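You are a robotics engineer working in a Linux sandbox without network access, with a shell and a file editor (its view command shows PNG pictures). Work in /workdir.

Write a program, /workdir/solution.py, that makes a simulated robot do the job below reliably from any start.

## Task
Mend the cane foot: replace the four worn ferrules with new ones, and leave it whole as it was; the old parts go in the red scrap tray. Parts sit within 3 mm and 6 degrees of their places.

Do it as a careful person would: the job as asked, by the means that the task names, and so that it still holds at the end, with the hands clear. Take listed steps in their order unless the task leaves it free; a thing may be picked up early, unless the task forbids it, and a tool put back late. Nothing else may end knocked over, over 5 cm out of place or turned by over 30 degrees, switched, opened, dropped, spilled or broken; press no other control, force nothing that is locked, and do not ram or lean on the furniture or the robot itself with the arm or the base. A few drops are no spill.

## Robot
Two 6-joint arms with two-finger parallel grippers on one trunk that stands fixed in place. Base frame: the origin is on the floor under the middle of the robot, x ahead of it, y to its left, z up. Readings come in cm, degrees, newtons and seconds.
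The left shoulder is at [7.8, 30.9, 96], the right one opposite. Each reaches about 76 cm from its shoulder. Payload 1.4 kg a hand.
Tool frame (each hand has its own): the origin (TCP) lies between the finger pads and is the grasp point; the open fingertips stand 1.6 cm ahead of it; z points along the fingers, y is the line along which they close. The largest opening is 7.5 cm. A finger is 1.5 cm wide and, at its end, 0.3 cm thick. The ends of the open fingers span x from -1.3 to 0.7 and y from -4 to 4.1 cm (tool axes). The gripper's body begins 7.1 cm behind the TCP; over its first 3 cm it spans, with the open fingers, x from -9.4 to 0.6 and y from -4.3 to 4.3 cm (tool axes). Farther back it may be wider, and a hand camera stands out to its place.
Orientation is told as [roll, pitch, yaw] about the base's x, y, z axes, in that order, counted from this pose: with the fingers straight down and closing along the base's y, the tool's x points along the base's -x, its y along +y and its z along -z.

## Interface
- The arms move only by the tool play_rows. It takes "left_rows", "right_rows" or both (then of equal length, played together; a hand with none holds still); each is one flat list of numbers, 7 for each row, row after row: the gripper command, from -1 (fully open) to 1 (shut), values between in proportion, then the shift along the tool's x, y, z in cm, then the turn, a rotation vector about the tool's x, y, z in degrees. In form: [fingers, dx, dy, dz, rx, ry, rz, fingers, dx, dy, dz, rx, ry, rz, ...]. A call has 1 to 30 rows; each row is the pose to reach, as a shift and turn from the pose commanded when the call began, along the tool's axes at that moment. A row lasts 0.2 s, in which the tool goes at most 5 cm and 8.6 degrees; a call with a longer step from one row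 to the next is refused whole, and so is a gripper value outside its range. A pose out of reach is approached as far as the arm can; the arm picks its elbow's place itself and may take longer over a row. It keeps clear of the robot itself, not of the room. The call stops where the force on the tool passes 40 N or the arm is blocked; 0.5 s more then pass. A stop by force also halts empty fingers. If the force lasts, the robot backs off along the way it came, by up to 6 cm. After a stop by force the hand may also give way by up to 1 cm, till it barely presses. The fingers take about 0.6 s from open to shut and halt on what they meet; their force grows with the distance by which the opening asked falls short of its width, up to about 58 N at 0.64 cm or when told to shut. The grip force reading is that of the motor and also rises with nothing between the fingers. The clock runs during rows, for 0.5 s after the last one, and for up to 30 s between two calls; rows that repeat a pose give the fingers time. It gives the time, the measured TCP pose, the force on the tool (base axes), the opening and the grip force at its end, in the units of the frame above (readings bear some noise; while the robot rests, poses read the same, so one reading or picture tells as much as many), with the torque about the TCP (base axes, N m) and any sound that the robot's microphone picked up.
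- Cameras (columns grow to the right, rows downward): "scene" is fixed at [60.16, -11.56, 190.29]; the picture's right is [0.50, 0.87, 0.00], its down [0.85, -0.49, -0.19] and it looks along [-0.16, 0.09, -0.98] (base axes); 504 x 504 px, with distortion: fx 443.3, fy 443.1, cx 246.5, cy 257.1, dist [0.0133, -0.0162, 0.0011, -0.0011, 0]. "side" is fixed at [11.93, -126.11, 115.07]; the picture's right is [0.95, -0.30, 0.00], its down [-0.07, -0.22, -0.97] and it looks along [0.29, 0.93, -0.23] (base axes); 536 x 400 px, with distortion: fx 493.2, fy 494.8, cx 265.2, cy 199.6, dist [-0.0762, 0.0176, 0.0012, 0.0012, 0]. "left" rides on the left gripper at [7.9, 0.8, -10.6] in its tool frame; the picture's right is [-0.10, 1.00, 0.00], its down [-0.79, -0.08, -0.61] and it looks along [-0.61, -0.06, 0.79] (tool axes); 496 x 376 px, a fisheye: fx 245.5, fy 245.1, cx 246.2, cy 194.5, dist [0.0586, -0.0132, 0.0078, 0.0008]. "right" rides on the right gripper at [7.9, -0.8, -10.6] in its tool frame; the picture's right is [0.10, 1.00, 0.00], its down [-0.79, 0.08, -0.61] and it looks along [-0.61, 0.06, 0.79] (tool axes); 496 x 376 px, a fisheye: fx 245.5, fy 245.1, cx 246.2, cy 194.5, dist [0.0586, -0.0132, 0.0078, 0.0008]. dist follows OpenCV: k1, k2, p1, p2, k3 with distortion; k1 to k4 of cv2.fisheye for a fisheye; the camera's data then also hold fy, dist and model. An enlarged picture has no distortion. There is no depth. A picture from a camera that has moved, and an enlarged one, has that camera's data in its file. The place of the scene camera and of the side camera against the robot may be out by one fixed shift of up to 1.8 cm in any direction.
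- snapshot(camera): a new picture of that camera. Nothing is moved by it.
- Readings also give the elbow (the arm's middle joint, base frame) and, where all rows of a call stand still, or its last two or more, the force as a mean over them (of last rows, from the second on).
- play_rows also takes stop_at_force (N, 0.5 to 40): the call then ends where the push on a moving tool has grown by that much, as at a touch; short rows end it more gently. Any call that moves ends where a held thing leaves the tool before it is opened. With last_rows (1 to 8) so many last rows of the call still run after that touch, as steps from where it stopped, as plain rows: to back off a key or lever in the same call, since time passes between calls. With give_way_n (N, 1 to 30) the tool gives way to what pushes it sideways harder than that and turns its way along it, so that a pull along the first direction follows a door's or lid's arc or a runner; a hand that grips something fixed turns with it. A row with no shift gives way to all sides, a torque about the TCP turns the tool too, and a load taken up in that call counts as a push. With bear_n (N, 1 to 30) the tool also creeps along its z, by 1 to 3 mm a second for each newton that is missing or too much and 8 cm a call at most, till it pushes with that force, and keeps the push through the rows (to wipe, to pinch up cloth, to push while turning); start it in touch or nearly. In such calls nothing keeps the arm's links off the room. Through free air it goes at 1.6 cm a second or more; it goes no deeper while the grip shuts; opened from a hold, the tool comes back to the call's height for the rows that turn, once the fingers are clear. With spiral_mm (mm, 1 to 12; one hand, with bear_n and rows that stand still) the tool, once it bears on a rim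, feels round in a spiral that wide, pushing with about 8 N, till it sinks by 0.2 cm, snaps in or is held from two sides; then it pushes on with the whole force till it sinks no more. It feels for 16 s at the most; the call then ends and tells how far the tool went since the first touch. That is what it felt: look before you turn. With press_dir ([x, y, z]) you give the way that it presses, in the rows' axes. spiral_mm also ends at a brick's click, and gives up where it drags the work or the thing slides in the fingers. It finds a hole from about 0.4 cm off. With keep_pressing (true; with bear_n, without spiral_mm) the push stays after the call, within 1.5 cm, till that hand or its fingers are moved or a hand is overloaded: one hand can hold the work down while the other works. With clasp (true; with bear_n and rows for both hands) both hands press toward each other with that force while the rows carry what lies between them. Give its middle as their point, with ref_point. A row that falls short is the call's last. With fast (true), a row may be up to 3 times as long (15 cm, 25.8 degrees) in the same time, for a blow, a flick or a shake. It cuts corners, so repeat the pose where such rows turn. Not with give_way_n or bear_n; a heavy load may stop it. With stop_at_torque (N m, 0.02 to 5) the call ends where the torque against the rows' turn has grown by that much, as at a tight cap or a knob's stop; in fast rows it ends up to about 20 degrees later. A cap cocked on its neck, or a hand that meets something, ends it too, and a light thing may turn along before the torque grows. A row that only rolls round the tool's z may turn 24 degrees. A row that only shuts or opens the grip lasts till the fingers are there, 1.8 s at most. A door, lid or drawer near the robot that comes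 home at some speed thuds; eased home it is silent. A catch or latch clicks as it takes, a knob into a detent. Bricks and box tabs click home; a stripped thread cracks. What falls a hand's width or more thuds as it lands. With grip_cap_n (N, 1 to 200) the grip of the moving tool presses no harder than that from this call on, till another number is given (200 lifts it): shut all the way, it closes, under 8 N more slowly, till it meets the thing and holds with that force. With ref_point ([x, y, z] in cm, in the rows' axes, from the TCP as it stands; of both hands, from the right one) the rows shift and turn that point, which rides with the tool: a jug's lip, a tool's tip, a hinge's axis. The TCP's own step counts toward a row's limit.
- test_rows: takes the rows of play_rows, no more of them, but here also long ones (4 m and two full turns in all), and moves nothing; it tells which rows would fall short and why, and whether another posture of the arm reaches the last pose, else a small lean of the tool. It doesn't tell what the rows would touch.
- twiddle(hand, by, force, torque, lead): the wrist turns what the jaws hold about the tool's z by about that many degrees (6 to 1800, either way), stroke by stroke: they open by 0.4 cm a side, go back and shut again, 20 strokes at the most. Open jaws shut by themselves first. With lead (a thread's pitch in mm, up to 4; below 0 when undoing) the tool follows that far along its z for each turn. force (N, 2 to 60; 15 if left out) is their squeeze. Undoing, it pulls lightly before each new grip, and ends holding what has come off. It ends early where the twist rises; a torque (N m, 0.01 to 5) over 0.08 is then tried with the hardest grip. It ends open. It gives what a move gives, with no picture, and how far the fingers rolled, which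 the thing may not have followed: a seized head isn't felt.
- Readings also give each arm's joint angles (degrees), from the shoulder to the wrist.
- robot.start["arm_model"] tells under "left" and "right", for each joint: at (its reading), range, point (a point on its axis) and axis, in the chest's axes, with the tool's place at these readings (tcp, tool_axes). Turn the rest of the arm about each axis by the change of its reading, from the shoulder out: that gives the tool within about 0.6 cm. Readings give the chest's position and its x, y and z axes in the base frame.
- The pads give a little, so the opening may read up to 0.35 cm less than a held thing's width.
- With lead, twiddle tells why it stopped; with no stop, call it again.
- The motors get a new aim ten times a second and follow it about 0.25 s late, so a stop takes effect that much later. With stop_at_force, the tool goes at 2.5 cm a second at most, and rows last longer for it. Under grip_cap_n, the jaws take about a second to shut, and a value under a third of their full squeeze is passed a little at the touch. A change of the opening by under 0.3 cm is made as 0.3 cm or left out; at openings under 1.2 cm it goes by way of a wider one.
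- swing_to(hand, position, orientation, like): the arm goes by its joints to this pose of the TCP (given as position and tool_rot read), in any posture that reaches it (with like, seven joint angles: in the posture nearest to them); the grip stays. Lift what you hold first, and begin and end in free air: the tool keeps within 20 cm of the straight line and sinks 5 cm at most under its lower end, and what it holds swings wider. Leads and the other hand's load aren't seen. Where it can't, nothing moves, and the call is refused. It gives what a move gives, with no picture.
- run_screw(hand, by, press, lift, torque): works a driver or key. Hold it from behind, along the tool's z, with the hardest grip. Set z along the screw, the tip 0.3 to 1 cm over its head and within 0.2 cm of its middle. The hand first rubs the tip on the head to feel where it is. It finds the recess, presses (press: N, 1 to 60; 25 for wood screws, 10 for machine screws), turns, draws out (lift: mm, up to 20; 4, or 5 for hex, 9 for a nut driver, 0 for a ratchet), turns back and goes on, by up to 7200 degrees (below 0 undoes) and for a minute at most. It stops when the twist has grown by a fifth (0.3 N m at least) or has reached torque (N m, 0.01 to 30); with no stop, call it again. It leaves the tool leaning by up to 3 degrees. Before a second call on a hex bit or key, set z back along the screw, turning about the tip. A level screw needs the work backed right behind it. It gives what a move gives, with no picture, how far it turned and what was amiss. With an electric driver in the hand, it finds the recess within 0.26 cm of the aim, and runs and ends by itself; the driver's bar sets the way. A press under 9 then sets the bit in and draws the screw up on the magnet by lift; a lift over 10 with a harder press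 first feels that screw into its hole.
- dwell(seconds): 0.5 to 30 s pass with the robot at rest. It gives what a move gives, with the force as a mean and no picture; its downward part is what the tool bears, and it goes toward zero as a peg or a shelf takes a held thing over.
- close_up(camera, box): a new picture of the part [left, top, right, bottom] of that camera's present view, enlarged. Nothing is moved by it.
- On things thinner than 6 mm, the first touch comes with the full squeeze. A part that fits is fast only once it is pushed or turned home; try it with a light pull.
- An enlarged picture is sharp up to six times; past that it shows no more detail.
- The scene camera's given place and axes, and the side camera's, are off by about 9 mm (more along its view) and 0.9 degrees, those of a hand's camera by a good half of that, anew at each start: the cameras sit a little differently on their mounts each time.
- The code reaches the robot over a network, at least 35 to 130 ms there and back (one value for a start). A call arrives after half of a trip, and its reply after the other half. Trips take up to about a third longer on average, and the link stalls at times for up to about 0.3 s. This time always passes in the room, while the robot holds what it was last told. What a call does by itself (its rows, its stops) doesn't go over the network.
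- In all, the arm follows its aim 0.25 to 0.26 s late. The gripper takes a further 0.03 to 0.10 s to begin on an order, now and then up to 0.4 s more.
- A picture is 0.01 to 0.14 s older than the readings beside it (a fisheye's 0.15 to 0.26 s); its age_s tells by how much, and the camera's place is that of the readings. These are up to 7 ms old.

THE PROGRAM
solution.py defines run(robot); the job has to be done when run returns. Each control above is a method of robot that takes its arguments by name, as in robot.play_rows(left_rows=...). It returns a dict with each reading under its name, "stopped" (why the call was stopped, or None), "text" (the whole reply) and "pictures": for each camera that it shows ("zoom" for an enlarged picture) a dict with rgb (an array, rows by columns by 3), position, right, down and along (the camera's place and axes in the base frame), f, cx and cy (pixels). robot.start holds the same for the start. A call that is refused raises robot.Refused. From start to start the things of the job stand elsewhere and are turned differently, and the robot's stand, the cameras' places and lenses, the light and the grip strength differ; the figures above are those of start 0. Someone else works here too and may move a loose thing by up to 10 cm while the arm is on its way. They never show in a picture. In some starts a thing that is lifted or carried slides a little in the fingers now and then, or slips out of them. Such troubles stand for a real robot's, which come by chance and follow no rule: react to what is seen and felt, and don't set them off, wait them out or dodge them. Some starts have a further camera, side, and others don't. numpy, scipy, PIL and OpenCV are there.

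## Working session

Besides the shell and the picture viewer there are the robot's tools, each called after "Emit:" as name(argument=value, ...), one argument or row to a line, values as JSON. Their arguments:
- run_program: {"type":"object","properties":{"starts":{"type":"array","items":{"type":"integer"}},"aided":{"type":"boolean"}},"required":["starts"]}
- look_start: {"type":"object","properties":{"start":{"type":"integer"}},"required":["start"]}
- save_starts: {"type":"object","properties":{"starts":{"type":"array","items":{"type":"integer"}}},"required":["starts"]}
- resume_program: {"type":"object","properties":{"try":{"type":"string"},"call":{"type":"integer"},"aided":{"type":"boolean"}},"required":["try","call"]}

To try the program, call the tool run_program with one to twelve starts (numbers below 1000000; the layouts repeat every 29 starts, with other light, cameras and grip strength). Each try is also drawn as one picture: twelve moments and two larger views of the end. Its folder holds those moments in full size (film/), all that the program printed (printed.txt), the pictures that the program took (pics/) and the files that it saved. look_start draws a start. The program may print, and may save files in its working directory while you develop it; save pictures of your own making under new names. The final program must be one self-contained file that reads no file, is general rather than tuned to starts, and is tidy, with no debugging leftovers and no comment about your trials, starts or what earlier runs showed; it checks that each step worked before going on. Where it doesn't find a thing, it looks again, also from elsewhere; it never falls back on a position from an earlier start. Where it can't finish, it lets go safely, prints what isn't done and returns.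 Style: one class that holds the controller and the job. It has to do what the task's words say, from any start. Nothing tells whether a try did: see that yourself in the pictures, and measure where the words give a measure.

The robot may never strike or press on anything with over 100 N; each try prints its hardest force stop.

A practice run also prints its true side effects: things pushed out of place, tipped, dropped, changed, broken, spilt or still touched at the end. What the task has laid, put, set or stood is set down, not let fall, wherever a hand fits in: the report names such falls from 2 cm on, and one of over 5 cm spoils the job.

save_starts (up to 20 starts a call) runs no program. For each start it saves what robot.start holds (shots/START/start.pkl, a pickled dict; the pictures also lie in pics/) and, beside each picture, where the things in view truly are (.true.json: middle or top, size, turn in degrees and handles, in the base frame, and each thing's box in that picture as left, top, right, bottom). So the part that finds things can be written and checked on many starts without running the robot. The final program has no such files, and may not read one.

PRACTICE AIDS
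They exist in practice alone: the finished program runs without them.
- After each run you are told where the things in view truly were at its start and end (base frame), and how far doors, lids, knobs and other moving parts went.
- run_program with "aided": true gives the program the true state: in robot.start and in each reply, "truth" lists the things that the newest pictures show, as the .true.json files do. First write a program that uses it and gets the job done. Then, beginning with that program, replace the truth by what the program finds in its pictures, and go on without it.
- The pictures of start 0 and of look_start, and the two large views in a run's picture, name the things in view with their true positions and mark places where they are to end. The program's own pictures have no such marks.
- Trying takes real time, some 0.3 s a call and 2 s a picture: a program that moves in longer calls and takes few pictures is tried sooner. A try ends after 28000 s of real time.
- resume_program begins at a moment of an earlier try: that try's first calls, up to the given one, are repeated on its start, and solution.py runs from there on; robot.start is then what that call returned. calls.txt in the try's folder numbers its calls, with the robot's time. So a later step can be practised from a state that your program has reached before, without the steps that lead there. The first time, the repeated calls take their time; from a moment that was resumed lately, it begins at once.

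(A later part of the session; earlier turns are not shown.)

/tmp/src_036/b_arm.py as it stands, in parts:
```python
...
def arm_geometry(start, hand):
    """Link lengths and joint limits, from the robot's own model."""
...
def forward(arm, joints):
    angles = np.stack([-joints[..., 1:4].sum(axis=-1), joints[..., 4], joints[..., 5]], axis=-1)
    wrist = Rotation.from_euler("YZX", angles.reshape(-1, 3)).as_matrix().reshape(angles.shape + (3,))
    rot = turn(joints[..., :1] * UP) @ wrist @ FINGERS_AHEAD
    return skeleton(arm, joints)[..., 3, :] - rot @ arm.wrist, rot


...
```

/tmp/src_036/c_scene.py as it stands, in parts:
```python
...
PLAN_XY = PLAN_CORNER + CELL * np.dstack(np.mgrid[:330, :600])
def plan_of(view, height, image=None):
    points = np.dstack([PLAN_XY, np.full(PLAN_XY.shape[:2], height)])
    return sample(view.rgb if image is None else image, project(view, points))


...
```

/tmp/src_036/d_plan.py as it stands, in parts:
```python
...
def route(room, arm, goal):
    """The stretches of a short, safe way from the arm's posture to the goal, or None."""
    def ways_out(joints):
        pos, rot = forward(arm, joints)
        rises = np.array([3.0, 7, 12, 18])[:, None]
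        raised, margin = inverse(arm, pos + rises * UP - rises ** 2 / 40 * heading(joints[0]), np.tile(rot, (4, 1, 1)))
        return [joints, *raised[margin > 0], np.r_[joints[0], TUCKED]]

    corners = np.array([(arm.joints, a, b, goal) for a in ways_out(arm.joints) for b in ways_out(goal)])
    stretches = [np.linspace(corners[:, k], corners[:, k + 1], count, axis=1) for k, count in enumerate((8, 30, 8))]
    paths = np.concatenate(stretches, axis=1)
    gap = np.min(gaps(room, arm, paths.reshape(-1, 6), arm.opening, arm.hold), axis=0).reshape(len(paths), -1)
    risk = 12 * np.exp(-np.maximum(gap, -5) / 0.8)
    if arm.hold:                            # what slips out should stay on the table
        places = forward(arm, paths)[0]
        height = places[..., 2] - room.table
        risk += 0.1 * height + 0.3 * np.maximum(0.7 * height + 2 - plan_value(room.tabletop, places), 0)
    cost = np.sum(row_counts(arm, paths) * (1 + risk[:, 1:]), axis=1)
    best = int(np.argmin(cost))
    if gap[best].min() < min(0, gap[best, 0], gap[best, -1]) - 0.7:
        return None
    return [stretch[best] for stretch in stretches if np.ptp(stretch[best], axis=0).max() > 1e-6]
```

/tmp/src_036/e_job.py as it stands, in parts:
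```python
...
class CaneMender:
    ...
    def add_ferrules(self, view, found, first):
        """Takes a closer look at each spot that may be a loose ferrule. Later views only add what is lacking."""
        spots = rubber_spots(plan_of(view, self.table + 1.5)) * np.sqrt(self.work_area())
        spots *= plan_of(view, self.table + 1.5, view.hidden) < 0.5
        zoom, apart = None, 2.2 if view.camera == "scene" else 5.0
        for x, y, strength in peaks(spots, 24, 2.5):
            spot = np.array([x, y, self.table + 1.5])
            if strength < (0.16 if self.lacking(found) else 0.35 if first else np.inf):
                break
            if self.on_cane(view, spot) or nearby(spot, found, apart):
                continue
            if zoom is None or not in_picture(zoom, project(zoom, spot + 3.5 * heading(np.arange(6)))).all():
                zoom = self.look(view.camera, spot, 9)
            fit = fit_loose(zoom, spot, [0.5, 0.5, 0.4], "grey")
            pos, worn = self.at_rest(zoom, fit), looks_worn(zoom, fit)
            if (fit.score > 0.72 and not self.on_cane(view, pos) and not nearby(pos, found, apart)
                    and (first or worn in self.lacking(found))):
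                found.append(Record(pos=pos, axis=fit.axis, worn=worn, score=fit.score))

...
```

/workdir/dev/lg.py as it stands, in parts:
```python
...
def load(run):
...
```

View /workdir/runs/036_start3033/film.png

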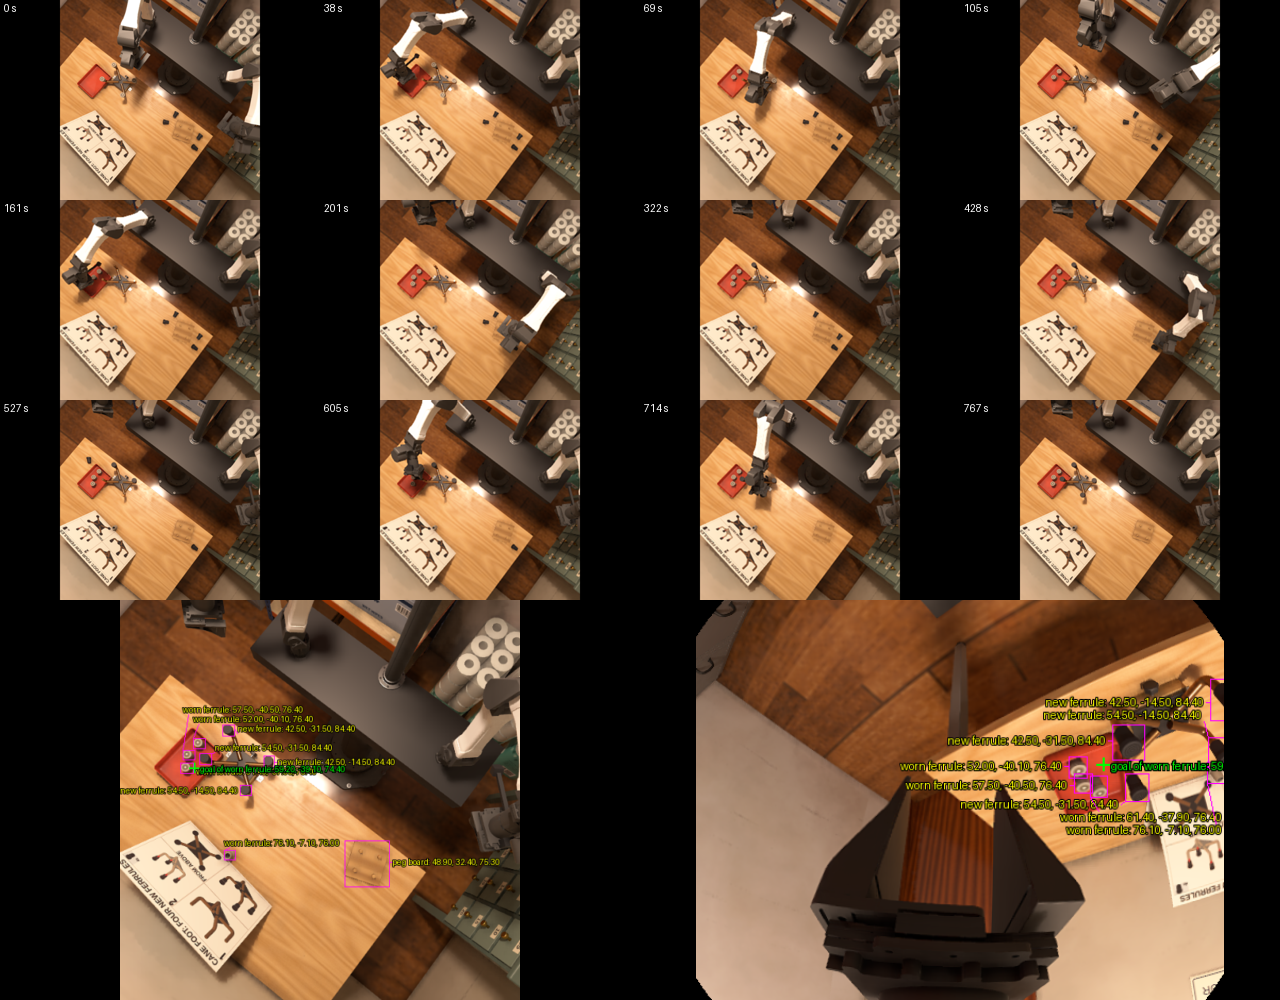

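```bash
cd /workdir; grep -nE "^survey|^   loose|^scrap" runs/036_start3033/trace.txt | cut -c1-420; awk '/^survey #381/,0' runs/036_start3033/trace.txt | cut -c1-200; grep -n -B8 -A6 "holds the right" runs/036_start3026/trace.txt | cut -c1-200
```

```text
28:scrap #17 t29
43:scrap #30 t52
59:survey #45 t77
66:   loose [([45.1, 42.9, 75.6], 'new'), ([53.0, 44.8, 75.5], 'new'), ([43.1, 20.7, 75.6], 'new'), ([51.4, 18.6, 75.5], 'new'), ([58.2, -40.9, 76.6], 'worn'), ([53.2, -40.7, 76.5], 'worn')] tray [ 59.75 -39.    74.07] board [49.33 32.   74.07]
73:survey #52 t89
117:   loose [([45.1, 42.9, 75.6], 'new'), ([53.0, 44.8, 75.5], 'new'), ([43.1, 20.7, 75.6], 'new'), ([51.4, 18.6, 75.5], 'new'), ([58.0, -40.6, 76.1], 'worn'), ([52.5, -40.3, 76.1], 'worn')] tray [ 59.8  -38.99  74.07] board [49.33 32.   74.07]
127:scrap #101 t156
132:survey #106 t166
185:   loose [([45.1, 42.9, 75.6], 'new'), ([53.0, 44.8, 75.5], 'new'), ([43.1, 20.7, 75.6], 'new'), ([51.4, 18.6, 75.5], 'new'), ([61.9, -38.0, 76.1], 'worn'), ([52.5, -40.3, 76.1], 'worn'), ([58.1, -40.6, 76.1], 'worn')] tray [ 59.89 -38.99  74.07] board [49.33 32.   74.07]
332:survey #272 t523
377:   loose [([53.0, 44.8, 75.5], 'new'), ([50.7, -52.4, 75.6], 'new'), ([61.9, -38.0, 76.1], 'worn'), ([52.5, -40.3, 76.1], 'worn'), ([58.1, -40.6, 76.1], 'worn')] tray [ 59.89 -38.99  74.07] board [49.33 32.   74.07]
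457:survey #381 t730
481:   loose [([61.9, -38.0, 76.1], 'worn'), ([52.5, -40.3, 76.1], 'worn'), ([58.1, -40.6, 76.1], 'worn'), ([68.1, -41.2, 75.5], 'worn')] tray [ 59.88 -38.94  74.07] board [49.33 32.   74.07]
survey #381 t730
    382 t734 r at [ 21.35 -45.18 102.98] t 19 az -45 miss [0.03 0.13 0.41] F [2.9, -2.5, 2.9] w 4.94
      tray#383 namespace(pos=array([ 59.88, -38.94,  74.07]), yaw=np.float64(3.104575921485218), share=0.8534798534798534)
      loose#384 0.97 at [ 62.01 -38.3   75.39] d [-0.66  0.03 -0.18] axis [0.01 0.02 1.  ]
      loose#384 0.95 at [ 58.11 -40.9   75.51] d [-0.55  0.1  -0.06] axis [0.02 0.02 1.  ]
      loose#384 0.96 at [ 52.54 -40.56  75.54] d [-0.8  -0.22 -0.03] axis [0.01 0.02 1.  ]
      loose#385 0.40 at [ 77.87 -25.    75.78] d [1.53 0.   0.22] axis [ 0.94 -0.32  0.13]
      loose#386 0.52 at [47.97 53.91 75.96] d [-0.03  1.58  0.39] axis [-0.09 -0.99  0.14]
      loose#387 0.50 at [ 48.02 -16.07  75.46] d [-1.65  0.6  -0.11] axis [-0.99 -0.04  0.1 ]
    388 t742 l at [ 27.28  30.16 103.08] t 18 az 1 miss [-0.38  0.15  0.5 ] F [-0.6, 2.1, 0.2] w 4.16
    389 t745 r at [ 26.21 -22.58 102.1 ] t 17 az 20 miss [-0.15  0.   -0.47] F [-0.8, -0.6, -0.4] w 4.94
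      tray#390 namespace(pos=array([ 59.9 , -38.83,  74.07]), yaw=np.float64(3.071681773905057), share=0.8490909090909091)
      loose#391 0.40 at [ 77.86 -25.02  75.75] d [ 1.53 -0.02  0.18] axis [ 0.94 -0.33  0.14]
    392 t749 l at [ 21.44  45.6  102.17] t 16 az 44 miss [ 0.12  0.27 -0.41] F [0.6, -0.5, 3.1] w 4.16
    393 t752 r at [ 24.84 -41.04 102.87] t 19 az -29 miss [ 0.08 -0.22  0.3 ] F [-0.5, 1.7, -2.8] w 4.94
      tray#394 namespace(pos=array([ 59.91, -39.  ,  74.07]), yaw=np.float64(3.098659763238434), share=0.848816029143898)
      loose#395 0.40 at [ 77.86 -24.99  75.77] d [1.53 0.01 0.2 ] axis [ 0.94 -0.31  0.13]
    396 t757 l at [ 33.29   6.43 100.12] t 6 az -39 miss [-0.29 -0.44  0.05] F [-6.0, 6.4, -4.3] w 4.16
      loose#398 0.63 at [ 71.43 -35.32  75.47] d [ 0.43  0.35 -0.1 ] axis [-0.99  0.03  0.15]
      loose#398 0.68 at [ 70.14 -33.85  76.43] d [0.81 0.15 0.87] axis [-0.99  0.03  0.1 ]
      loose#398 0.62 at [ 65.73 -29.57  76.12] d [ 0.4  -0.24  0.55] axis [-0.49  0.86  0.14]
      loose#398 0.61 at [ 67.47 -31.43  74.86] d [-0.53  0.57 -0.7 ] axis [-0.43  0.85 -0.29]
    399 t762 l at [ 41.95  30.11 100.01] t 6 az 0 miss [-0.05  0.1  -0.06] F [-10.0, -0.5, -3.7] w 4.16
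      loose#401 0.75 at [ 68.1  -41.26  75.52] d [-0.24  0.07 -0.04] axis [-0.79  0.6   0.14]
   loose [([61.9, -38.0, 76.1], 'worn'), ([52.5, -40.3, 76.1], 'worn'), ([58.1, -40.6, 76.1], 'worn'), ([68.1, -41.2, 75.5], 'worn')] tray [ 59.88 -38.94  74.07] board [49.33 32.   74.07]
    402 t766 l at [ 21.14  45.33 102.63] t 18 az 44 miss [-0.18  0.    0.05] F [3.3, 1.0, 3.4] w 4.16
    403 t767 r at [ 21.42 -45.48 102.73] t 18 az -45 miss [ 0.1  -0.17  0.16] F [1.2, 1.7, 1.8] w 4.94
Done: four new ferrules are fitted, and the worn ones are in the scrap tray.
END calls 403 t 767 cpu 162 wall 1317
62-      fit#47 ferrule 0.85 at [43.15 -7.54 84.68] d [-0.41  1.45  0.07] axis [-0.07 -0.04  1.  ]
63-    48 t86 r at [42.88 -7.93 88.86] t 17 az 30 miss [ 0.14 -0.15 -0.01] F [0.3, 0.3, 2.4] w 4.75
64-    49 t88 r at [42.8  -7.65 86.1 ] t 17 az 30 miss [0.06 0.13 0.23] F [-0.4, -0.1, 2.7] w 4.75 touch
65-pull_off #50 t90 [43.55 -9.   84.62] [-0.11  0.    1.27]
66-      HEARD 51 None ['heard: pop']
67-    51 t92 r at [45.59 -5.87 91.44] t 27 az 30 miss [-0.03  0.09  0.06] F [0.6, -0.7, 2.5] w 3.04 touch
68-    52 t94 r at [42.89 -7.7  92.18] t 17 az 30 miss [ 0.06 -0.04  0.1 ] F [-7.6, -4.9, -2.4] w 3.04 touch
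69-scrap #52 t94
70:Trouble: something holds the right arm back
71-recover #54 t98
72-    57 t103 r at [ 51.27 -25.98  89.4 ] t 24 az 46 miss [ 0.04  0.06 -0.07] F [0.3, 0.8, -3.1] w 3.04 touch
73-scrap #57 t103
74-    58 t106 r at [ 52.1  -29.49  83.82] t 21 az 43 miss [-0.12  0.01 -0.11] F [0.4, 1.2, 1.5] w 3.04
75-      tray moved False
76-    60 t108 r at [ 51.96 -29.46  77.97] t 21 az 43 miss [-0.26  0.04  0.24] F [1.8, 0.2, 5.8] w 3.04 touch
```

```bash
cd /workdir; python - <<'E'
import sys
sys.path.insert(0,'dev')
from lg import *
np.set_printoptions(suppress=True,precision=1,linewidth=200)
V,F,P=load('036_start3026')
import pickle
d=pickle.load(open('shots/10/start.pkl','rb'))
arm=arm_geometry(d,'right')
for e in P:
    if 52<e[1]<61:
        pos,rot=forward(arm,e[3]); print(e[1],'aims',pos[::2].tolist() and pos[::2]); r=e[5]; print('  ->',r['right_position'],r['right_tool_rot'],r['right_force'],r['stopped'])
E
grep -n "shift\|^   loose" runs/036_start3026/trace.txt | cut -c1-400; sed -n 24,60p runs/036_start3026/trace.txt | grep -A4 "^scrap" | cut -c1-200; ls runs/036_start3026/film
```

```text
53 aims [[ 43.6  -8.7  90.9]
 [ 46.  -12.5  89.2]
 [ 48.1 -16.4  87.7]
 [ 49.8 -20.5  86.1]
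 [ 51.  -24.8  84.6]
 [ 51.8 -28.8  83.2]
 [ 52.  -29.7  82.9]]
  -> [51.31, -26.5, 85.2] [3.3, -23.8, 43.9] [-3.7, 6.5, 8.5] None
56 aims [[ 51.2 -26.1  85.4]
 [ 51.2 -26.1  85.4]
 [ 51.2 -26.1  85.4]
 [ 51.2 -26.1  85.4]]
  -> [51.23, -26.04, 85.47] [3.9, -24.2, 44.1] [0.6, 0.4, 0.4] None
57 aims [[ 51.5 -26.   87.3]
 [ 51.4 -26.   90.7]]
  -> [51.27, -25.98, 89.4] [3.8, -24.3, 44.2] [0.3, 0.8, -3.1] None
58 aims [[ 51.4 -26.5  89.3]
 [ 51.6 -29.1  86.2]
 [ 51.8 -29.8  84.6]
 [ 51.8 -29.8  82.7]]
  -> [52.1, -29.49, 83.82] [-1.4, -21.1, 43.3] [0.4, 1.2, 1.5] None
60 aims [[ 51.8 -29.8  81.6]
 [ 51.7 -29.8  78.5]
 [ 51.7 -29.8  76.6]]
  -> [51.96, -29.46, 77.97] [-1.0, -20.6, 43.1] [1.8, 0.2, 5.8] None
16:   shift [1.25 1.83 0.22] cane [ 49.52 -17.52  74.22] tray namespace(pos=array([ 56.8 , -32.46,  74.22]), yaw=np.float64(0.17717068251687912), share=0.9196428571428571)
87:   loose [([42.6, 26.8, 75.7], 'new'), ([61.1, 46.0, 75.7], 'new'), ([56.7, 28.0, 75.7], 'new'), ([56.0, 12.3, 75.7], 'new'), ([61.1, -33.6, 76.2], 'worn'), ([51.7, -34.4, 76.8], 'worn'), ([56.8, -34.5, 76.8], 'worn'), ([52.8, -29.1, 76.8], 'worn')] tray [ 56.96 -32.4   74.22] board [51.67 40.67 74.22]
296:   loose [([61.1, -33.6, 76.2], 'worn'), ([51.7, -34.4, 76.8], 'worn'), ([56.8, -34.5, 76.8], 'worn'), ([52.8, -29.1, 76.8], 'worn')] tray [ 56.97 -32.41  74.22] board [51.67 40.67 74.22]
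scrap #16 t27
    17 t30 r at [ 61.12 -33.85  84.7 ] t 29 az 5 miss [ 0.01 -0.18  0.84] F [-11.1, 1.4, -0.6] w 3.07
      tray moved False
    19 t32 r at [ 61.15 -33.5   78.98] t 28 az 5 miss [0.04 0.17 1.32] F [-0.3, -1.1, 6.5] w 3.07 touch
    21 t34 r at [ 60.98 -33.44  83.35] t 27 az 5 miss [-0.21  0.06 -0.8 ] F [0.1, -0.3, -3.7] w 4.16
--
scrap #28 t48
    29 t51 r at [ 51.1  -34.47  84.28] t 25 az 6 miss [ 0.16 -0.02  0.34] F [-7.6, 1.2, -0.4] w 3.07
      tray moved False
    31 t53 r at [ 50.67 -34.47  78.4 ] t 24 az 6 miss [-0.27 -0.02  0.66] F [-1.1, 0.8, 7.5] w 3.07 touch
    33 t56 r at [ 51.07 -34.51  83.46] t 25 az 6 miss [ 0.12 -0.01 -0.32] F [-0.4, 0.3, -3.1] w 4.16
--
scrap #40 t70
    41 t75 r at [ 56.77 -34.77  84.23] t 19 az 23 miss [ 0.22 -0.17  0.29] F [1.6, 0.4, 2.9] w 3.07
      tray moved False
    43 t77 r at [ 56.26 -34.63  78.21] t 18 az 23 miss [-0.29 -0.03  0.47] F [2.0, -0.3, 5.2] w 3.07 touch
    45 t80 r at [ 56.13 -34.6   83.41] t 17 az 23 miss [-0.1   0.   -0.27] F [-0.5, 0.5, -3.5] w 4.16
00_0s.png
01_16s.png
02_51s.png
03_75s.png
04_98s.png
05_116s.png
06_176s.png
07_222s.png
08_282s.png
09_356s.png
10_501s.png
11_532s.png
```

View /workdir/runs/036_start3026/film.png

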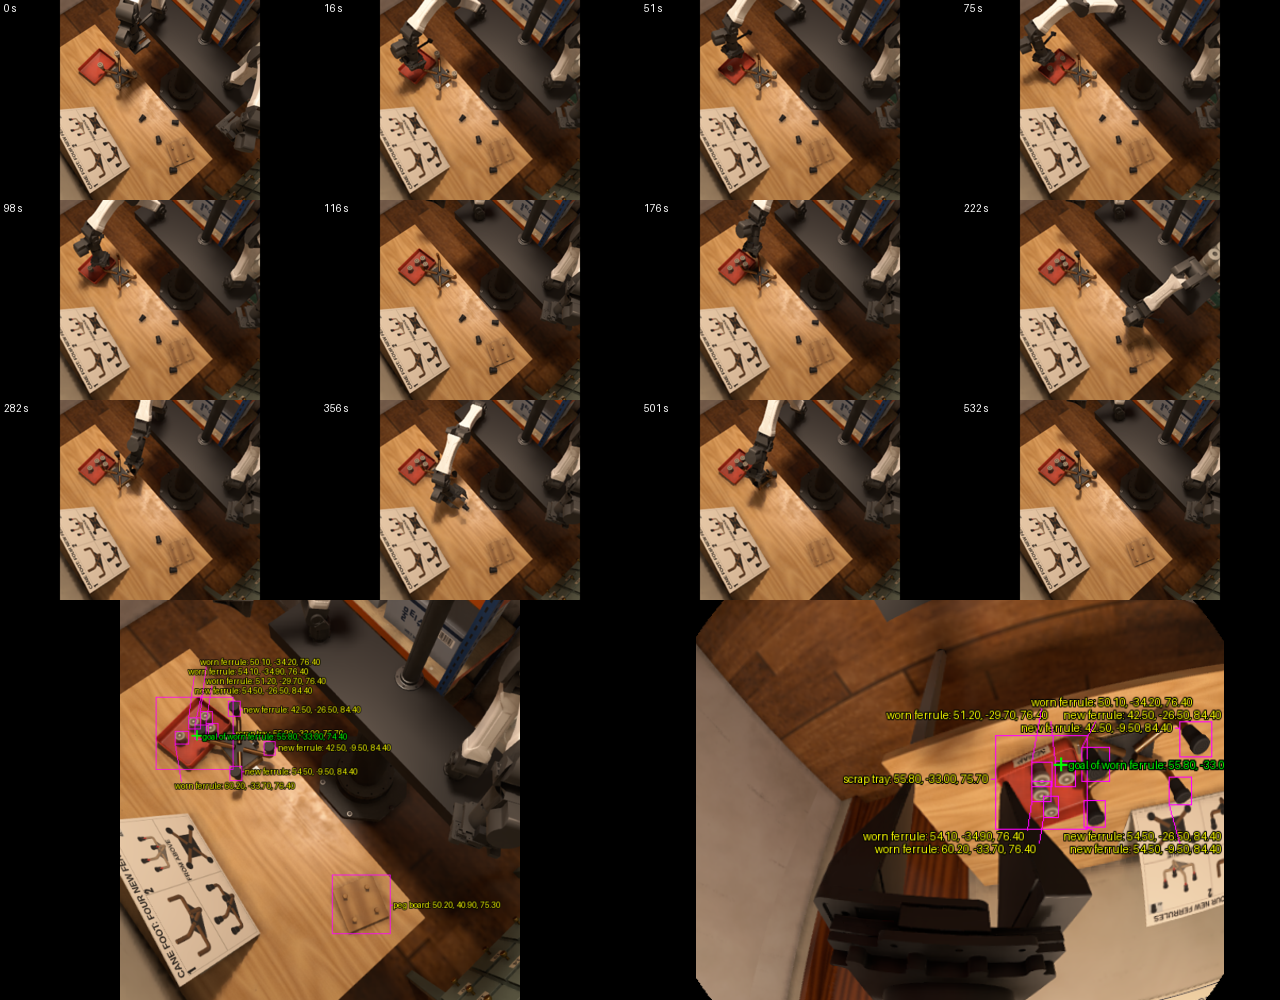

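```bash
cd /workdir; python - <<'E'
p='src/e_job.py';s=open(p).read()
s=s.replace("""        spots *= plan_of(view, self.table + 1.5, view.hidden) < 0.5
        zoom, apart = None, 2.2 if view.camera == "scene" else 5.0
""","""        apart, sight = (2.2, np.inf) if view.camera == "scene" else (5.0, 40.0)
        spots *= plan_of(view, self.table + 1.5, view.hidden) < 0.5
        spots *= np.linalg.norm(PLAN_XY - view.pos[:2], axis=2) < sight
        zoom = None
""")
open(p,'w').write(s)
p='src/d_plan.py';s=open(p).read()
s=s.replace("""    risk = 12 * np.exp(-np.maximum(gap, -5) / 0.8)
""","""    risk = 12 * np.exp(-np.maximum(gap, -5) / 0.8) * np.repeat([1, 3, 1], counts)     # the middle stretch is swift
""")
s=s.replace("""    stretches = [np.linspace(corners[:, k], corners[:, k + 1], count, axis=1) for k, count in enumerate((8, 30, 8))]
""","""    counts = 8, 30, 8
    stretches = [np.linspace(corners[:, k], corners[:, k + 1], count, axis=1) for k, count in enumerate(counts)]
""")
open(p,'w').write(s)
E
python dev/build.py dbg; (timeout 560 python dev/mock.py 10 4 > /tmp/a.txt 2>&1 &); timeout 560 python dev/mock.py 15 27 > /tmp/b.txt; cat /tmp/a.txt /tmp/b.txt; grep -c . /tmp/mock_15.txt
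```

```text
10 fitted 4 scrap 4 t 388 wall 55 relays 4 gap (0.08, 'cane', 381) ['rim 0.24', 'rim 0.24'] [] Done: four new ferrules are fitted, and the worn ones are in the scrap tray.
4 fitted 4 scrap 4 t 335 wall 71 relays 2 gap (0.09, 'cane', 151) [] [] Done: four new ferrules are fitted, and the worn ones are in the scrap tray.
15 fitted 4 scrap 4 t 389 wall 98 relays 3 gap (0.09, 'cane', 262) ['rim 0.24', 'rim 0.24', 'rim 0.50', 'rim 0.58', 'rim 0.56', 'rim 0.42', 'rim 0.21'] [] Done: four new ferrules are fitted, and the worn ones are in the scrap tray.
27 fitted 4 scrap 4 t 398 wall 81 relays 4 gap (-0.61, 'table', 184) ['fall -1.1', 'fall -1.3', 'fall -0.8', 'fall -1.1', 'rim 0.27', 'rim 0.26', 'rim 0.49', 'rim 0.63', 'rim 0.57'] [] Done: four new ferrules are fitted, and the worn ones are in the scrap tray.
318
```

Emit:
run_program(
  starts=[3020,3049,3078,3107,3136,3165,3031,3060,3089,3118,3147,3176],
)

```text
start 3020: the program ran to its end; ended at 394 s after 194 calls; force stops 0; side effects: none; picture: runs/037_start3020/film.png
truly, at the start (base frame, cm): new ferrule middle [8.9, 57.0, 76.0], turned 89.0 degrees; new ferrule middle [23.6, 62.5, 75.4], turned -174.0 degrees; new ferrule middle [22.0, 45.8, 75.4], turned -53.0 degrees; new ferrule middle [28.9, 29.8, 75.4], turned -102.0 degrees; worn ferrule middle [40.3, 19.8, 84.4], turned -45.0 degrees; worn ferrule middle [48.8, 28.3, 84.4], turned -45.0 degrees; worn ferrule middle [52.3, 7.8, 84.4], turned -45.0 degrees; worn ferrule middle [60.8, 16.3, 84.4], turned -45.0 degrees; red scrap tray top [56.1, 31.7, 74.4], turned -115.0 degrees; peg board middle [15.0, 52.3, 75.3], turned -41.0 degrees; scrap tray middle [56.1, 31.7, 75.7], turned -115.0 degrees
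truly, at the end (base frame, cm): new ferrule middle [60.8, 16.3, 84.4], turned 138.0 degrees; new ferrule middle [52.3, 7.8, 84.4], turned -162.0 degrees; new ferrule middle [48.8, 28.3, 84.4], turned -156.0 degrees; new ferrule middle [40.3, 19.8, 84.4], turned 92.0 degrees; worn ferrule middle [60.3, 30.4, 76.4], turned -56.0 degrees; worn ferrule middle [56.1, 33.2, 76.4], turned -50.0 degrees; worn ferrule middle [54.9, 27.4, 76.4], turned -9.0 degrees; worn ferrule middle [51.4, 37.2, 76.4], turned -40.0 degrees; red scrap tray top [56.1, 31.7, 74.4], turned -115.0 degrees; peg board middle [15.0, 52.3, 75.3], turned -41.0 degrees; scrap tray middle [56.1, 31.7, 75.7], turned -115.0 degrees
END calls 194 t 394 cpu 54 wall 815

start 3049: the program ran to its end; ended at 625 s after 455 calls; force stops 0; side effects: none; picture: runs/037_start3049/film.png
truly, at the start (base frame, cm): new ferrule middle [8.9, 57.0, 76.0], turned 89.0 degrees; new ferrule middle [23.6, 62.5, 75.4], turned -174.0 degrees; new ferrule middle [22.0, 45.8, 75.4], turned -53.0 degrees; new ferrule middle [28.9, 29.8, 75.4], turned -102.0 degrees; worn ferrule middle [40.3, 19.8, 84.4], turned -45.0 degrees; worn ferrule middle [48.8, 28.3, 84.4], turned -45.0 degrees; worn ferrule middle [52.3, 7.8, 84.4], turned -45.0 degrees; worn ferrule middle [60.8, 16.3, 84.4], turned -45.0 degrees; red scrap tray top [56.1, 31.7, 74.4], turned -115.0 degrees; peg board middle [15.0, 52.3, 75.3], turned -41.0 degrees; scrap tray middle [56.1, 31.7, 75.7], turned -115.0 degrees; cane leaflet middle [66.1, 53.9, 87.3], turned -46.0 degrees
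truly, at the end (base frame, cm): new ferrule middle [8.9, 57.0, 76.0], turned 89.0 degrees; new ferrule middle [48.8, 28.3, 84.4], turned -164.0 degrees; new ferrule middle [40.3, 19.8, 84.4], turned 161.0 degrees; new ferrule middle [52.3, 7.8, 84.4], turned 165.0 degrees; worn ferrule middle [61.5, 27.6, 76.4], turned -68.0 degrees; worn ferrule middle [52.4, 35.8, 76.4], turned -46.0 degrees; worn ferrule middle [55.1, 27.5, 76.4], turned -9.0 degrees; worn ferrule middle [58.8, 31.8, 76.4], turned -36.0 degrees; red scrap tray top [56.1, 31.7, 74.4], turned -115.0 degrees; peg board middle [15.0, 52.3, 75.3], turned -41.0 degrees
Trouble: the left arm was unable to reach a pose; Trouble: no ferrule is to be seen on a leg; Trouble: the left arm was unable to reach a pose; Not done: 1 new ferrules are not fitted, 0 worn ones are not in the tr; END calls 455 t 625 cpu 208 wall 1507

start 3078: the program ran to its end; ended at 499 s after 261 calls; force stops 0; side effects: none; picture: runs/037_start3078/film.png
truly, at the start (base frame, cm): new ferrule middle [8.9, 57.0, 76.0], turned 89.0 degrees; new ferrule middle [23.6, 62.5, 75.4], turned -174.0 degrees; new ferrule middle [22.0, 45.8, 75.4], turned -53.0 degrees; new ferrule middle [28.9, 29.8, 75.4], turned -102.0 degrees; worn ferrule middle [40.3, 19.8, 84.4], turned -45.0 degrees; worn ferrule middle [48.8, 28.3, 84.4], turned -45.0 degrees; worn ferrule middle [52.3, 7.8, 84.4], turned -45.0 degrees; worn ferrule middle [60.8, 16.3, 84.4], turned -45.0 degrees; red scrap tray top [56.1, 31.7, 74.4], turned -115.0 degrees; peg board middle [15.0, 52.3, 75.3], turned -41.0 degrees; scrap tray middle [56.1, 31.7, 75.7], turned -115.0 degrees
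truly, at the end (base frame, cm): new ferrule middle [60.8, 16.3, 84.4], turned 90.0 degrees; new ferrule middle [52.3, 7.8, 84.4], turned 161.0 degrees; new ferrule middle [48.8, 28.3, 84.4], turned 177.0 degrees; new ferrule middle [40.3, 19.8, 84.4], turned 109.0 degrees; worn ferrule middle [60.7, 30.1, 76.4], turned -58.0 degrees; worn ferrule middle [56.2, 33.2, 76.4], turned -50.0 degrees; worn ferrule middle [54.9, 27.4, 76.4], turned -9.0 degrees; worn ferrule middle [52.1, 37.3, 76.4], turned -41.0 degrees; red scrap tray top [56.1, 31.7, 74.4], turned -115.0 degrees; peg board middle [15.0, 52.3, 75.3], turned -41.0 degrees; scrap tray middle [56.1, 31.7, 75.7], turned -115.0 degrees
Trouble: a ferrule has shifted in the fingers; END calls 261 t 499 cpu 81 wall 1061

start 3107: the program ran to its end; ended at 437 s after 222 calls; force stops 0; side effects: none; picture: runs/037_start3107/film.png
truly, at the start (base frame, cm): new ferrule middle [8.9, 57.0, 76.0], turned 89.0 degrees; new ferrule middle [23.6, 62.5, 75.4], turned -174.0 degrees; new ferrule middle [22.0, 45.8, 75.4], turned -53.0 degrees; new ferrule middle [28.9, 29.8, 75.4], turned -102.0 degrees; worn ferrule middle [40.3, 19.8, 84.4], turned -45.0 degrees; worn ferrule middle [48.8, 28.3, 84.4], turned -45.0 degrees; worn ferrule middle [52.3, 7.8, 84.4], turned -45.0 degrees; worn ferrule middle [60.8, 16.3, 84.4], turned -45.0 degrees; red scrap tray top [56.1, 31.7, 74.4], turned -115.0 degrees; peg board middle [15.0, 52.3, 75.3], turned -41.0 degrees; scrap tray middle [56.1, 31.7, 75.7], turned -115.0 degrees; cane leaflet middle [66.1, 53.9, 87.3], turned -46.0 degrees
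truly, at the end (base frame, cm): new ferrule middle [52.3, 7.8, 84.4], turned 93.0 degrees; new ferrule middle [48.8, 28.3, 84.4], turned -161.0 degrees; new ferrule middle [60.8, 16.3, 84.4], turned -114.0 degrees; new ferrule middle [40.3, 19.8, 84.4], turned -143.0 degrees; worn ferrule middle [61.6, 27.6, 76.4], turned -68.0 degrees; worn ferrule middle [53.0, 36.1, 76.4], turned -46.0 degrees; worn ferrule middle [55.2, 27.6, 76.4], turned -13.0 degrees; worn ferrule middle [58.2, 32.2, 76.4], turned -38.0 degrees; red scrap tray top [56.1, 31.8, 74.4], turned -115.0 degrees; peg board middle [15.0, 52.3, 75.3], turned -41.0 degrees
Trouble: the left arm was unable to reach a pose; END calls 222 t 437 cpu 76 wall 939

start 3136: the program ran to its end; ended at 519 s after 286 calls; force stops 0; side effects: none; picture: runs/037_start3136/film.png
truly, at the start (base frame, cm): new ferrule middle [8.9, 57.0, 76.0], turned 89.0 degrees; new ferrule middle [23.6, 62.5, 75.4], turned -174.0 degrees; new ferrule middle [22.0, 45.8, 75.4], turned -53.0 degrees; new ferrule middle [28.9, 29.8, 75.4], turned -102.0 degrees; worn ferrule middle [40.3, 19.8, 84.4], turned -45.0 degrees; worn ferrule middle [48.8, 28.3, 84.4], turned -45.0 degrees; worn ferrule middle [52.3, 7.8, 84.4], turned -45.0 degrees; worn ferrule middle [60.8, 16.3, 84.4], turned -45.0 degrees; red scrap tray top [56.1, 31.7, 74.4], turned -115.0 degrees; peg board middle [15.0, 52.3, 75.3], turned -41.0 degrees; scrap tray middle [56.1, 31.7, 75.7], turned -115.0 degrees
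truly, at the end (base frame, cm): new ferrule middle [52.3, 7.8, 84.4], turned 106.0 degrees; new ferrule middle [48.8, 28.3, 84.4], turned -163.0 degrees; new ferrule middle [40.3, 19.8, 84.4], turned 180.0 degrees; new ferrule middle [60.8, 16.3, 84.4], turned 179.0 degrees; worn ferrule middle [61.7, 27.7, 76.4], turned -66.0 degrees; worn ferrule middle [52.2, 35.9, 76.4], turned -46.0 degrees; worn ferrule middle [54.8, 27.6, 76.4], turned -12.0 degrees; worn ferrule middle [57.6, 32.3, 76.4], turned -38.0 degrees; red scrap tray top [56.1, 31.9, 74.4], turned -115.0 degrees; peg board middle [15.0, 52.3, 75.3], turned -41.0 degrees; scrap tray middle [56.1, 31.9, 75.7], turned -115.0 degrees
Trouble: the left arm was unable to reach a pose; Trouble: the left arm was unable to reach a pose; END calls 286 t 519 cpu 120 wall 1137

start 3165: the program ran to its end; ended at 552 s after 284 calls; force stops 0; side effects: none; picture: runs/037_start3165/film.png
truly, at the start (base frame, cm): new ferrule middle [8.9, 57.0, 76.0], turned 89.0 degrees; new ferrule middle [23.6, 62.5, 75.4], turned -174.0 degrees; new ferrule middle [22.0, 45.8, 75.4], turned -53.0 degrees; new ferrule middle [28.9, 29.8, 75.4], turned -102.0 degrees; worn ferrule middle [40.3, 19.8, 84.4], turned -45.0 degrees; worn ferrule middle [48.8, 28.3, 84.4], turned -45.0 degrees; worn ferrule middle [52.3, 7.8, 84.4], turned -45.0 degrees; worn ferrule middle [60.8, 16.3, 84.4], turned -45.0 degrees; red scrap tray top [56.1, 31.7, 74.4], turned -115.0 degrees; peg board middle [15.0, 52.3, 75.3], turned -41.0 degrees; scrap tray middle [56.1, 31.7, 75.7], turned -115.0 degrees
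truly, at the end (base frame, cm): new ferrule middle [48.8, 28.3, 84.4], turned 123.0 degrees; new ferrule middle [40.3, 19.8, 84.4], turned -142.0 degrees; new ferrule middle [52.3, 7.8, 84.4], turned 177.0 degrees; new ferrule middle [60.8, 16.3, 84.4], turned 162.0 degrees; worn ferrule middle [61.6, 27.8, 76.4], turned -67.0 degrees; worn ferrule middle [52.5, 36.2, 76.4], turned -46.0 degrees; worn ferrule middle [54.9, 27.8, 76.4], turned -9.0 degrees; worn ferrule middle [58.2, 32.5, 76.4], turned -37.0 degrees; red scrap tray top [56.1, 31.8, 74.4], turned -115.0 degrees; peg board middle [15.0, 52.3, 75.3], turned -41.0 degrees; scrap tray middle [56.1, 31.8, 75.7], turned -115.0 degrees
Trouble: the left arm was unable to reach a pose; Trouble: the left arm was unable to reach a pose; Trouble: no ferrule is to be seen on a leg; Trouble: the left arm was unable to reach a pose; END calls 284 t 552 cpu 125 wall 1169

start 3031: the program ran to its end; ended at 552 s after 274 calls; force stops 0; side effects: none; picture: runs/037_start3031/film.png
truly, at the start (base frame, cm): new ferrule middle [29.6, 39.7, 75.4], turned 131.0 degrees; new ferrule middle [13.0, 64.7, 75.4], turned 92.0 degrees; new ferrule middle [36.7, 22.4, 75.4], turned -140.0 degrees; new ferrule middle [26.6, 25.9, 75.4], turned -136.0 degrees; worn ferrule middle [40.3, 12.7, 84.4], turned -45.0 degrees; worn ferrule middle [48.8, 21.2, 84.4], turned -45.0 degrees; worn ferrule middle [52.3, 0.7, 84.4], turned -45.0 degrees; worn ferrule middle [60.8, 9.2, 84.4], turned -45.0 degrees; red scrap tray top [68.9, -1.1, 74.4], turned -45.0 degrees; peg board middle [12.7, 50.9, 75.3], turned -45.0 degrees; scrap tray middle [68.9, -1.1, 75.7], turned -45.0 degrees
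truly, at the end (base frame, cm): new ferrule middle [52.3, 0.7, 84.4], turned -171.0 degrees; new ferrule middle [60.8, 9.2, 84.4], turned -143.0 degrees; new ferrule middle [40.3, 12.7, 84.4], turned 179.0 degrees; new ferrule middle [48.8, 21.2, 84.4], turned 174.0 degrees; worn ferrule middle [66.9, -6.7, 76.4], turned 0.0 degrees; worn ferrule middle [68.6, -3.0, 75.8], turned -26.0 degrees; worn ferrule middle [66.2, -1.0, 76.4], turned -1.0 degrees; worn ferrule middle [62.8, -3.4, 76.4], turned -24.0 degrees; red scrap tray top [68.9, -1.1, 74.4], turned -45.0 degrees; peg board middle [12.7, 50.9, 75.3], turned -45.0 degrees; cane leaflet middle [61.2, 52.4, 87.3], turned -27.0 degrees
END calls 274 t 552 cpu 91 wall 1138

start 3060: the program ran to its end; ended at 653 s after 325 calls; force stops 1, the hardest at 40 N; side effects: none; picture: runs/037_start3060/film.png
truly, at the start (base frame, cm): new ferrule middle [29.6, 39.7, 75.4], turned 131.0 degrees; new ferrule middle [13.0, 64.7, 75.4], turned 92.0 degrees; new ferrule middle [36.7, 22.4, 75.4], turned -140.0 degrees; new ferrule middle [26.6, 25.9, 75.4], turned -136.0 degrees; worn ferrule middle [40.3, 12.7, 84.4], turned -45.0 degrees; worn ferrule middle [48.8, 21.2, 84.4], turned -45.0 degrees; worn ferrule middle [52.3, 0.7, 84.4], turned -45.0 degrees; worn ferrule middle [60.8, 9.2, 84.4], turned -45.0 degrees; red scrap tray top [68.9, -1.1, 74.4], turned -45.0 degrees; peg board middle [12.7, 50.9, 75.3], turned -45.0 degrees; cane leaflet middle [61.2, 51.7, 87.3], turned -25.0 degrees; scrap tray middle [68.9, -1.1, 75.7], turned -45.0 degrees
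truly, at the end (base frame, cm): new ferrule middle [52.3, 0.7, 84.4], turned -178.0 degrees; new ferrule middle [60.8, 9.2, 84.4], turned -163.0 degrees; new ferrule middle [40.3, 12.7, 84.4], turned 101.0 degrees; new ferrule middle [48.8, 21.2, 84.4], turned 162.0 degrees; worn ferrule middle [67.1, -6.7, 76.4], turned -41.0 degrees; worn ferrule middle [63.5, -0.8, 75.8], turned -79.0 degrees; worn ferrule middle [68.9, -2.2, 76.4], turned -44.0 degrees; worn ferrule middle [62.4, -3.7, 76.4], turned -25.0 degrees; red scrap tray top [68.9, -1.1, 74.4], turned -45.0 degrees; peg board middle [12.7, 50.9, 75.3], turned -45.0 degrees
Trouble: the ferrule in the hand is not to be seen; END calls 325 t 653 cpu 124 wall 1339

start 3089: the program ran to its end; ended at 503 s after 255 calls; force stops 0; side effects: none; picture: runs/037_start3089/film.png
truly, at the start (base frame, cm): new ferrule middle [29.6, 39.7, 75.4], turned 131.0 degrees; new ferrule middle [13.0, 64.7, 75.4], turned 92.0 degrees; new ferrule middle [36.7, 22.4, 75.4], turned -140.0 degrees; new ferrule middle [26.6, 25.9, 75.4], turned -136.0 degrees; worn ferrule middle [40.3, 12.7, 84.4], turned -45.0 degrees; worn ferrule middle [48.8, 21.2, 84.4], turned -45.0 degrees; worn ferrule middle [52.3, 0.7, 84.4], turned -45.0 degrees; worn ferrule middle [60.8, 9.2, 84.4], turned -45.0 degrees; red scrap tray top [68.9, -1.1, 74.4], turned -45.0 degrees; peg board middle [12.7, 50.9, 75.3], turned -45.0 degrees; cane leaflet middle [61.2, 51.7, 87.3], turned -25.0 degrees; scrap tray middle [68.9, -1.1, 75.7], turned -45.0 degrees
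truly, at the end (base frame, cm): new ferrule middle [52.3, 0.7, 84.4], turned -175.0 degrees; new ferrule middle [60.8, 9.2, 84.4], turned -144.0 degrees; new ferrule middle [40.3, 12.7, 84.4], turned -179.0 degrees; new ferrule middle [48.8, 21.2, 84.4], turned 162.0 degrees; worn ferrule middle [66.4, -3.4, 75.8], turned -56.0 degrees; worn ferrule middle [66.5, -9.5, 76.4], turned -63.0 degrees; worn ferrule middle [64.6, -0.5, 76.4], turned 3.0 degrees; worn ferrule middle [63.3, -5.6, 76.4], turned -23.0 degrees; red scrap tray top [68.9, -1.1, 74.4], turned -45.0 degrees; peg board middle [12.7, 50.9, 75.3], turned -45.0 degrees
END calls 255 t 503 cpu 76 wall 1027

start 3118: the program ran to its end; ended at 538 s after 266 calls; force stops 0; side effects: none; picture: runs/037_start3118/film.png
truly, at the start (base frame, cm): new ferrule middle [29.6, 39.7, 75.4], turned 131.0 degrees; new ferrule middle [13.0, 64.7, 75.4], turned 92.0 degrees; new ferrule middle [36.7, 22.4, 75.4], turned -140.0 degrees; new ferrule middle [26.6, 25.9, 75.4], turned -136.0 degrees; worn ferrule middle [40.3, 12.7, 84.4], turned -45.0 degrees; worn ferrule middle [48.8, 21.2, 84.4], turned -45.0 degrees; worn ferrule middle [52.3, 0.7, 84.4], turned -45.0 degrees; worn ferrule middle [60.8, 9.2, 84.4], turned -45.0 degrees; red scrap tray top [68.9, -1.1, 74.4], turned -45.0 degrees; peg board middle [12.7, 50.9, 75.3], turned -45.0 degrees; cane leaflet middle [61.2, 51.7, 87.3], turned -25.0 degrees; scrap tray middle [68.9, -1.1, 75.7], turned -45.0 degrees
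truly, at the end (base frame, cm): new ferrule middle [52.3, 0.7, 84.4], turned -175.0 degrees; new ferrule middle [60.8, 9.2, 84.4], turned -141.0 degrees; new ferrule middle [40.3, 12.7, 84.4], turned 180.0 degrees; new ferrule middle [48.8, 21.2, 84.4], turned 163.0 degrees; worn ferrule middle [68.8, -4.1, 76.4], turned -81.0 degrees; worn ferrule middle [66.6, -0.6, 76.4], turned -10.0 degrees; worn ferrule middle [64.5, -6.6, 76.4], turned -29.0 degrees; worn ferrule middle [62.5, -2.1, 76.4], turned -9.0 degrees; red scrap tray top [69.0, -1.0, 74.4], turned -45.0 degrees; peg board middle [12.7, 50.9, 75.3], turned -45.0 degrees; cane leaflet middle [61.2, 51.7, 87.3], turned -25.0 degrees
END calls 266 t 538 cpu 95 wall 1147

start 3147: the program ran to its end; ended at 331 s after 231 calls; force stops 0; side effects: none; picture: runs/037_start3147/film.png
truly, at the start (base frame, cm): new ferrule middle [29.6, 39.7, 75.4], turned 131.0 degrees; new ferrule middle [13.0, 64.7, 75.4], turned 92.0 degrees; new ferrule middle [36.7, 22.4, 75.4], turned -140.0 degrees; new ferrule middle [26.6, 25.9, 75.4], turned -136.0 degrees; worn ferrule middle [40.3, 12.7, 84.4], turned -45.0 degrees; worn ferrule middle [48.8, 21.2, 84.4], turned -45.0 degrees; worn ferrule middle [52.3, 0.7, 84.4], turned -45.0 degrees; worn ferrule middle [60.8, 9.2, 84.4], turned -45.0 degrees; red scrap tray top [68.9, -1.1, 74.4], turned -45.0 degrees; peg board middle [12.7, 50.9, 75.3], turned -45.0 degrees; cane leaflet middle [61.2, 51.7, 87.3], turned -25.0 degrees; scrap tray middle [68.9, -1.1, 75.7], turned -45.0 degrees
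truly, at the end (base frame, cm): new ferrule middle [29.6, 39.7, 75.4], turned 131.0 degrees; new ferrule middle [13.0, 64.7, 75.4], turned 92.0 degrees; new ferrule middle [36.7, 22.4, 75.4], turned -140.0 degrees; new ferrule middle [26.6, 25.9, 75.4], turned -136.0 degrees; worn ferrule middle [68.3, -6.0, 76.4], turned -45.0 degrees; worn ferrule middle [40.1, 14.6, 75.4], turned 70.0 degrees; worn ferrule middle [66.3, -0.8, 76.4], turned -6.0 degrees; worn ferrule middle [63.2, -3.3, 76.4], turned -24.0 degrees; red scrap tray top [68.9, -1.1, 74.4], turned -45.0 degrees; peg board middle [12.7, 50.9, 75.3], turned -45.0 degrees
each a pose; Trouble: the left arm was unable to reach a pose; Trouble: the left arm was unable to reach a pose; Trouble: the left arm was unable to reach a pose; Trouble: the left arm was unable to reach a pose; Trouble: the left arm was unable to reach a pose; Trouble: the left arm was unable to reach a pose; Not done: 4 new ferrules are not fitted, 1 worn ones are not in the tr; END calls 231 t 331 cpu 45 wall 664

start 3176: the program ran to its end; ended at 588 s after 276 calls; force stops 0; side effects: none; picture: runs/037_start3176/film.png
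truly, at the start (base frame, cm): new ferrule middle [29.6, 39.7, 75.4], turned 131.0 degrees; new ferrule middle [13.0, 64.7, 75.4], turned 92.0 degrees; new ferrule middle [36.7, 22.4, 75.4], turned -140.0 degrees; new ferrule middle [26.6, 25.9, 75.4], turned -136.0 degrees; worn ferrule middle [40.3, 12.7, 84.4], turned -45.0 degrees; worn ferrule middle [48.8, 21.2, 84.4], turned -45.0 degrees; worn ferrule middle [52.3, 0.7, 84.4], turned -45.0 degrees; worn ferrule middle [60.8, 9.2, 84.4], turned -45.0 degrees; red scrap tray top [68.9, -1.1, 74.4], turned -45.0 degrees; peg board middle [12.7, 50.9, 75.3], turned -45.0 degrees; scrap tray middle [68.9, -1.1, 75.7], turned -45.0 degrees; cane leaflet middle [61.2, 51.7, 87.3], turned -25.0 degrees
truly, at the end (base frame, cm): new ferrule middle [52.3, 0.7, 84.4], turned -163.0 degrees; new ferrule middle [60.8, 9.2, 84.4], turned -143.0 degrees; new ferrule middle [40.3, 12.7, 84.4], turned 108.0 degrees; new ferrule middle [48.8, 21.2, 84.4], turned 162.0 degrees; worn ferrule middle [69.4, -1.5, 76.4], turned -12.0 degrees; worn ferrule middle [64.2, 1.0, 76.2], turned 4.0 degrees; worn ferrule middle [65.6, -5.0, 76.4], turned -15.0 degrees; worn ferrule middle [61.6, -1.6, 75.8], turned -71.0 degrees; red scrap tray top [68.9, -1.0, 74.4], turned -45.0 degrees; peg board middle [12.7, 50.9, 75.3], turned -45.0 degrees; cane leaflet middle [61.2, 51.7, 87.3], turned -25.0 degrees
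END calls 276 t 588 cpu 110 wall 1220
```

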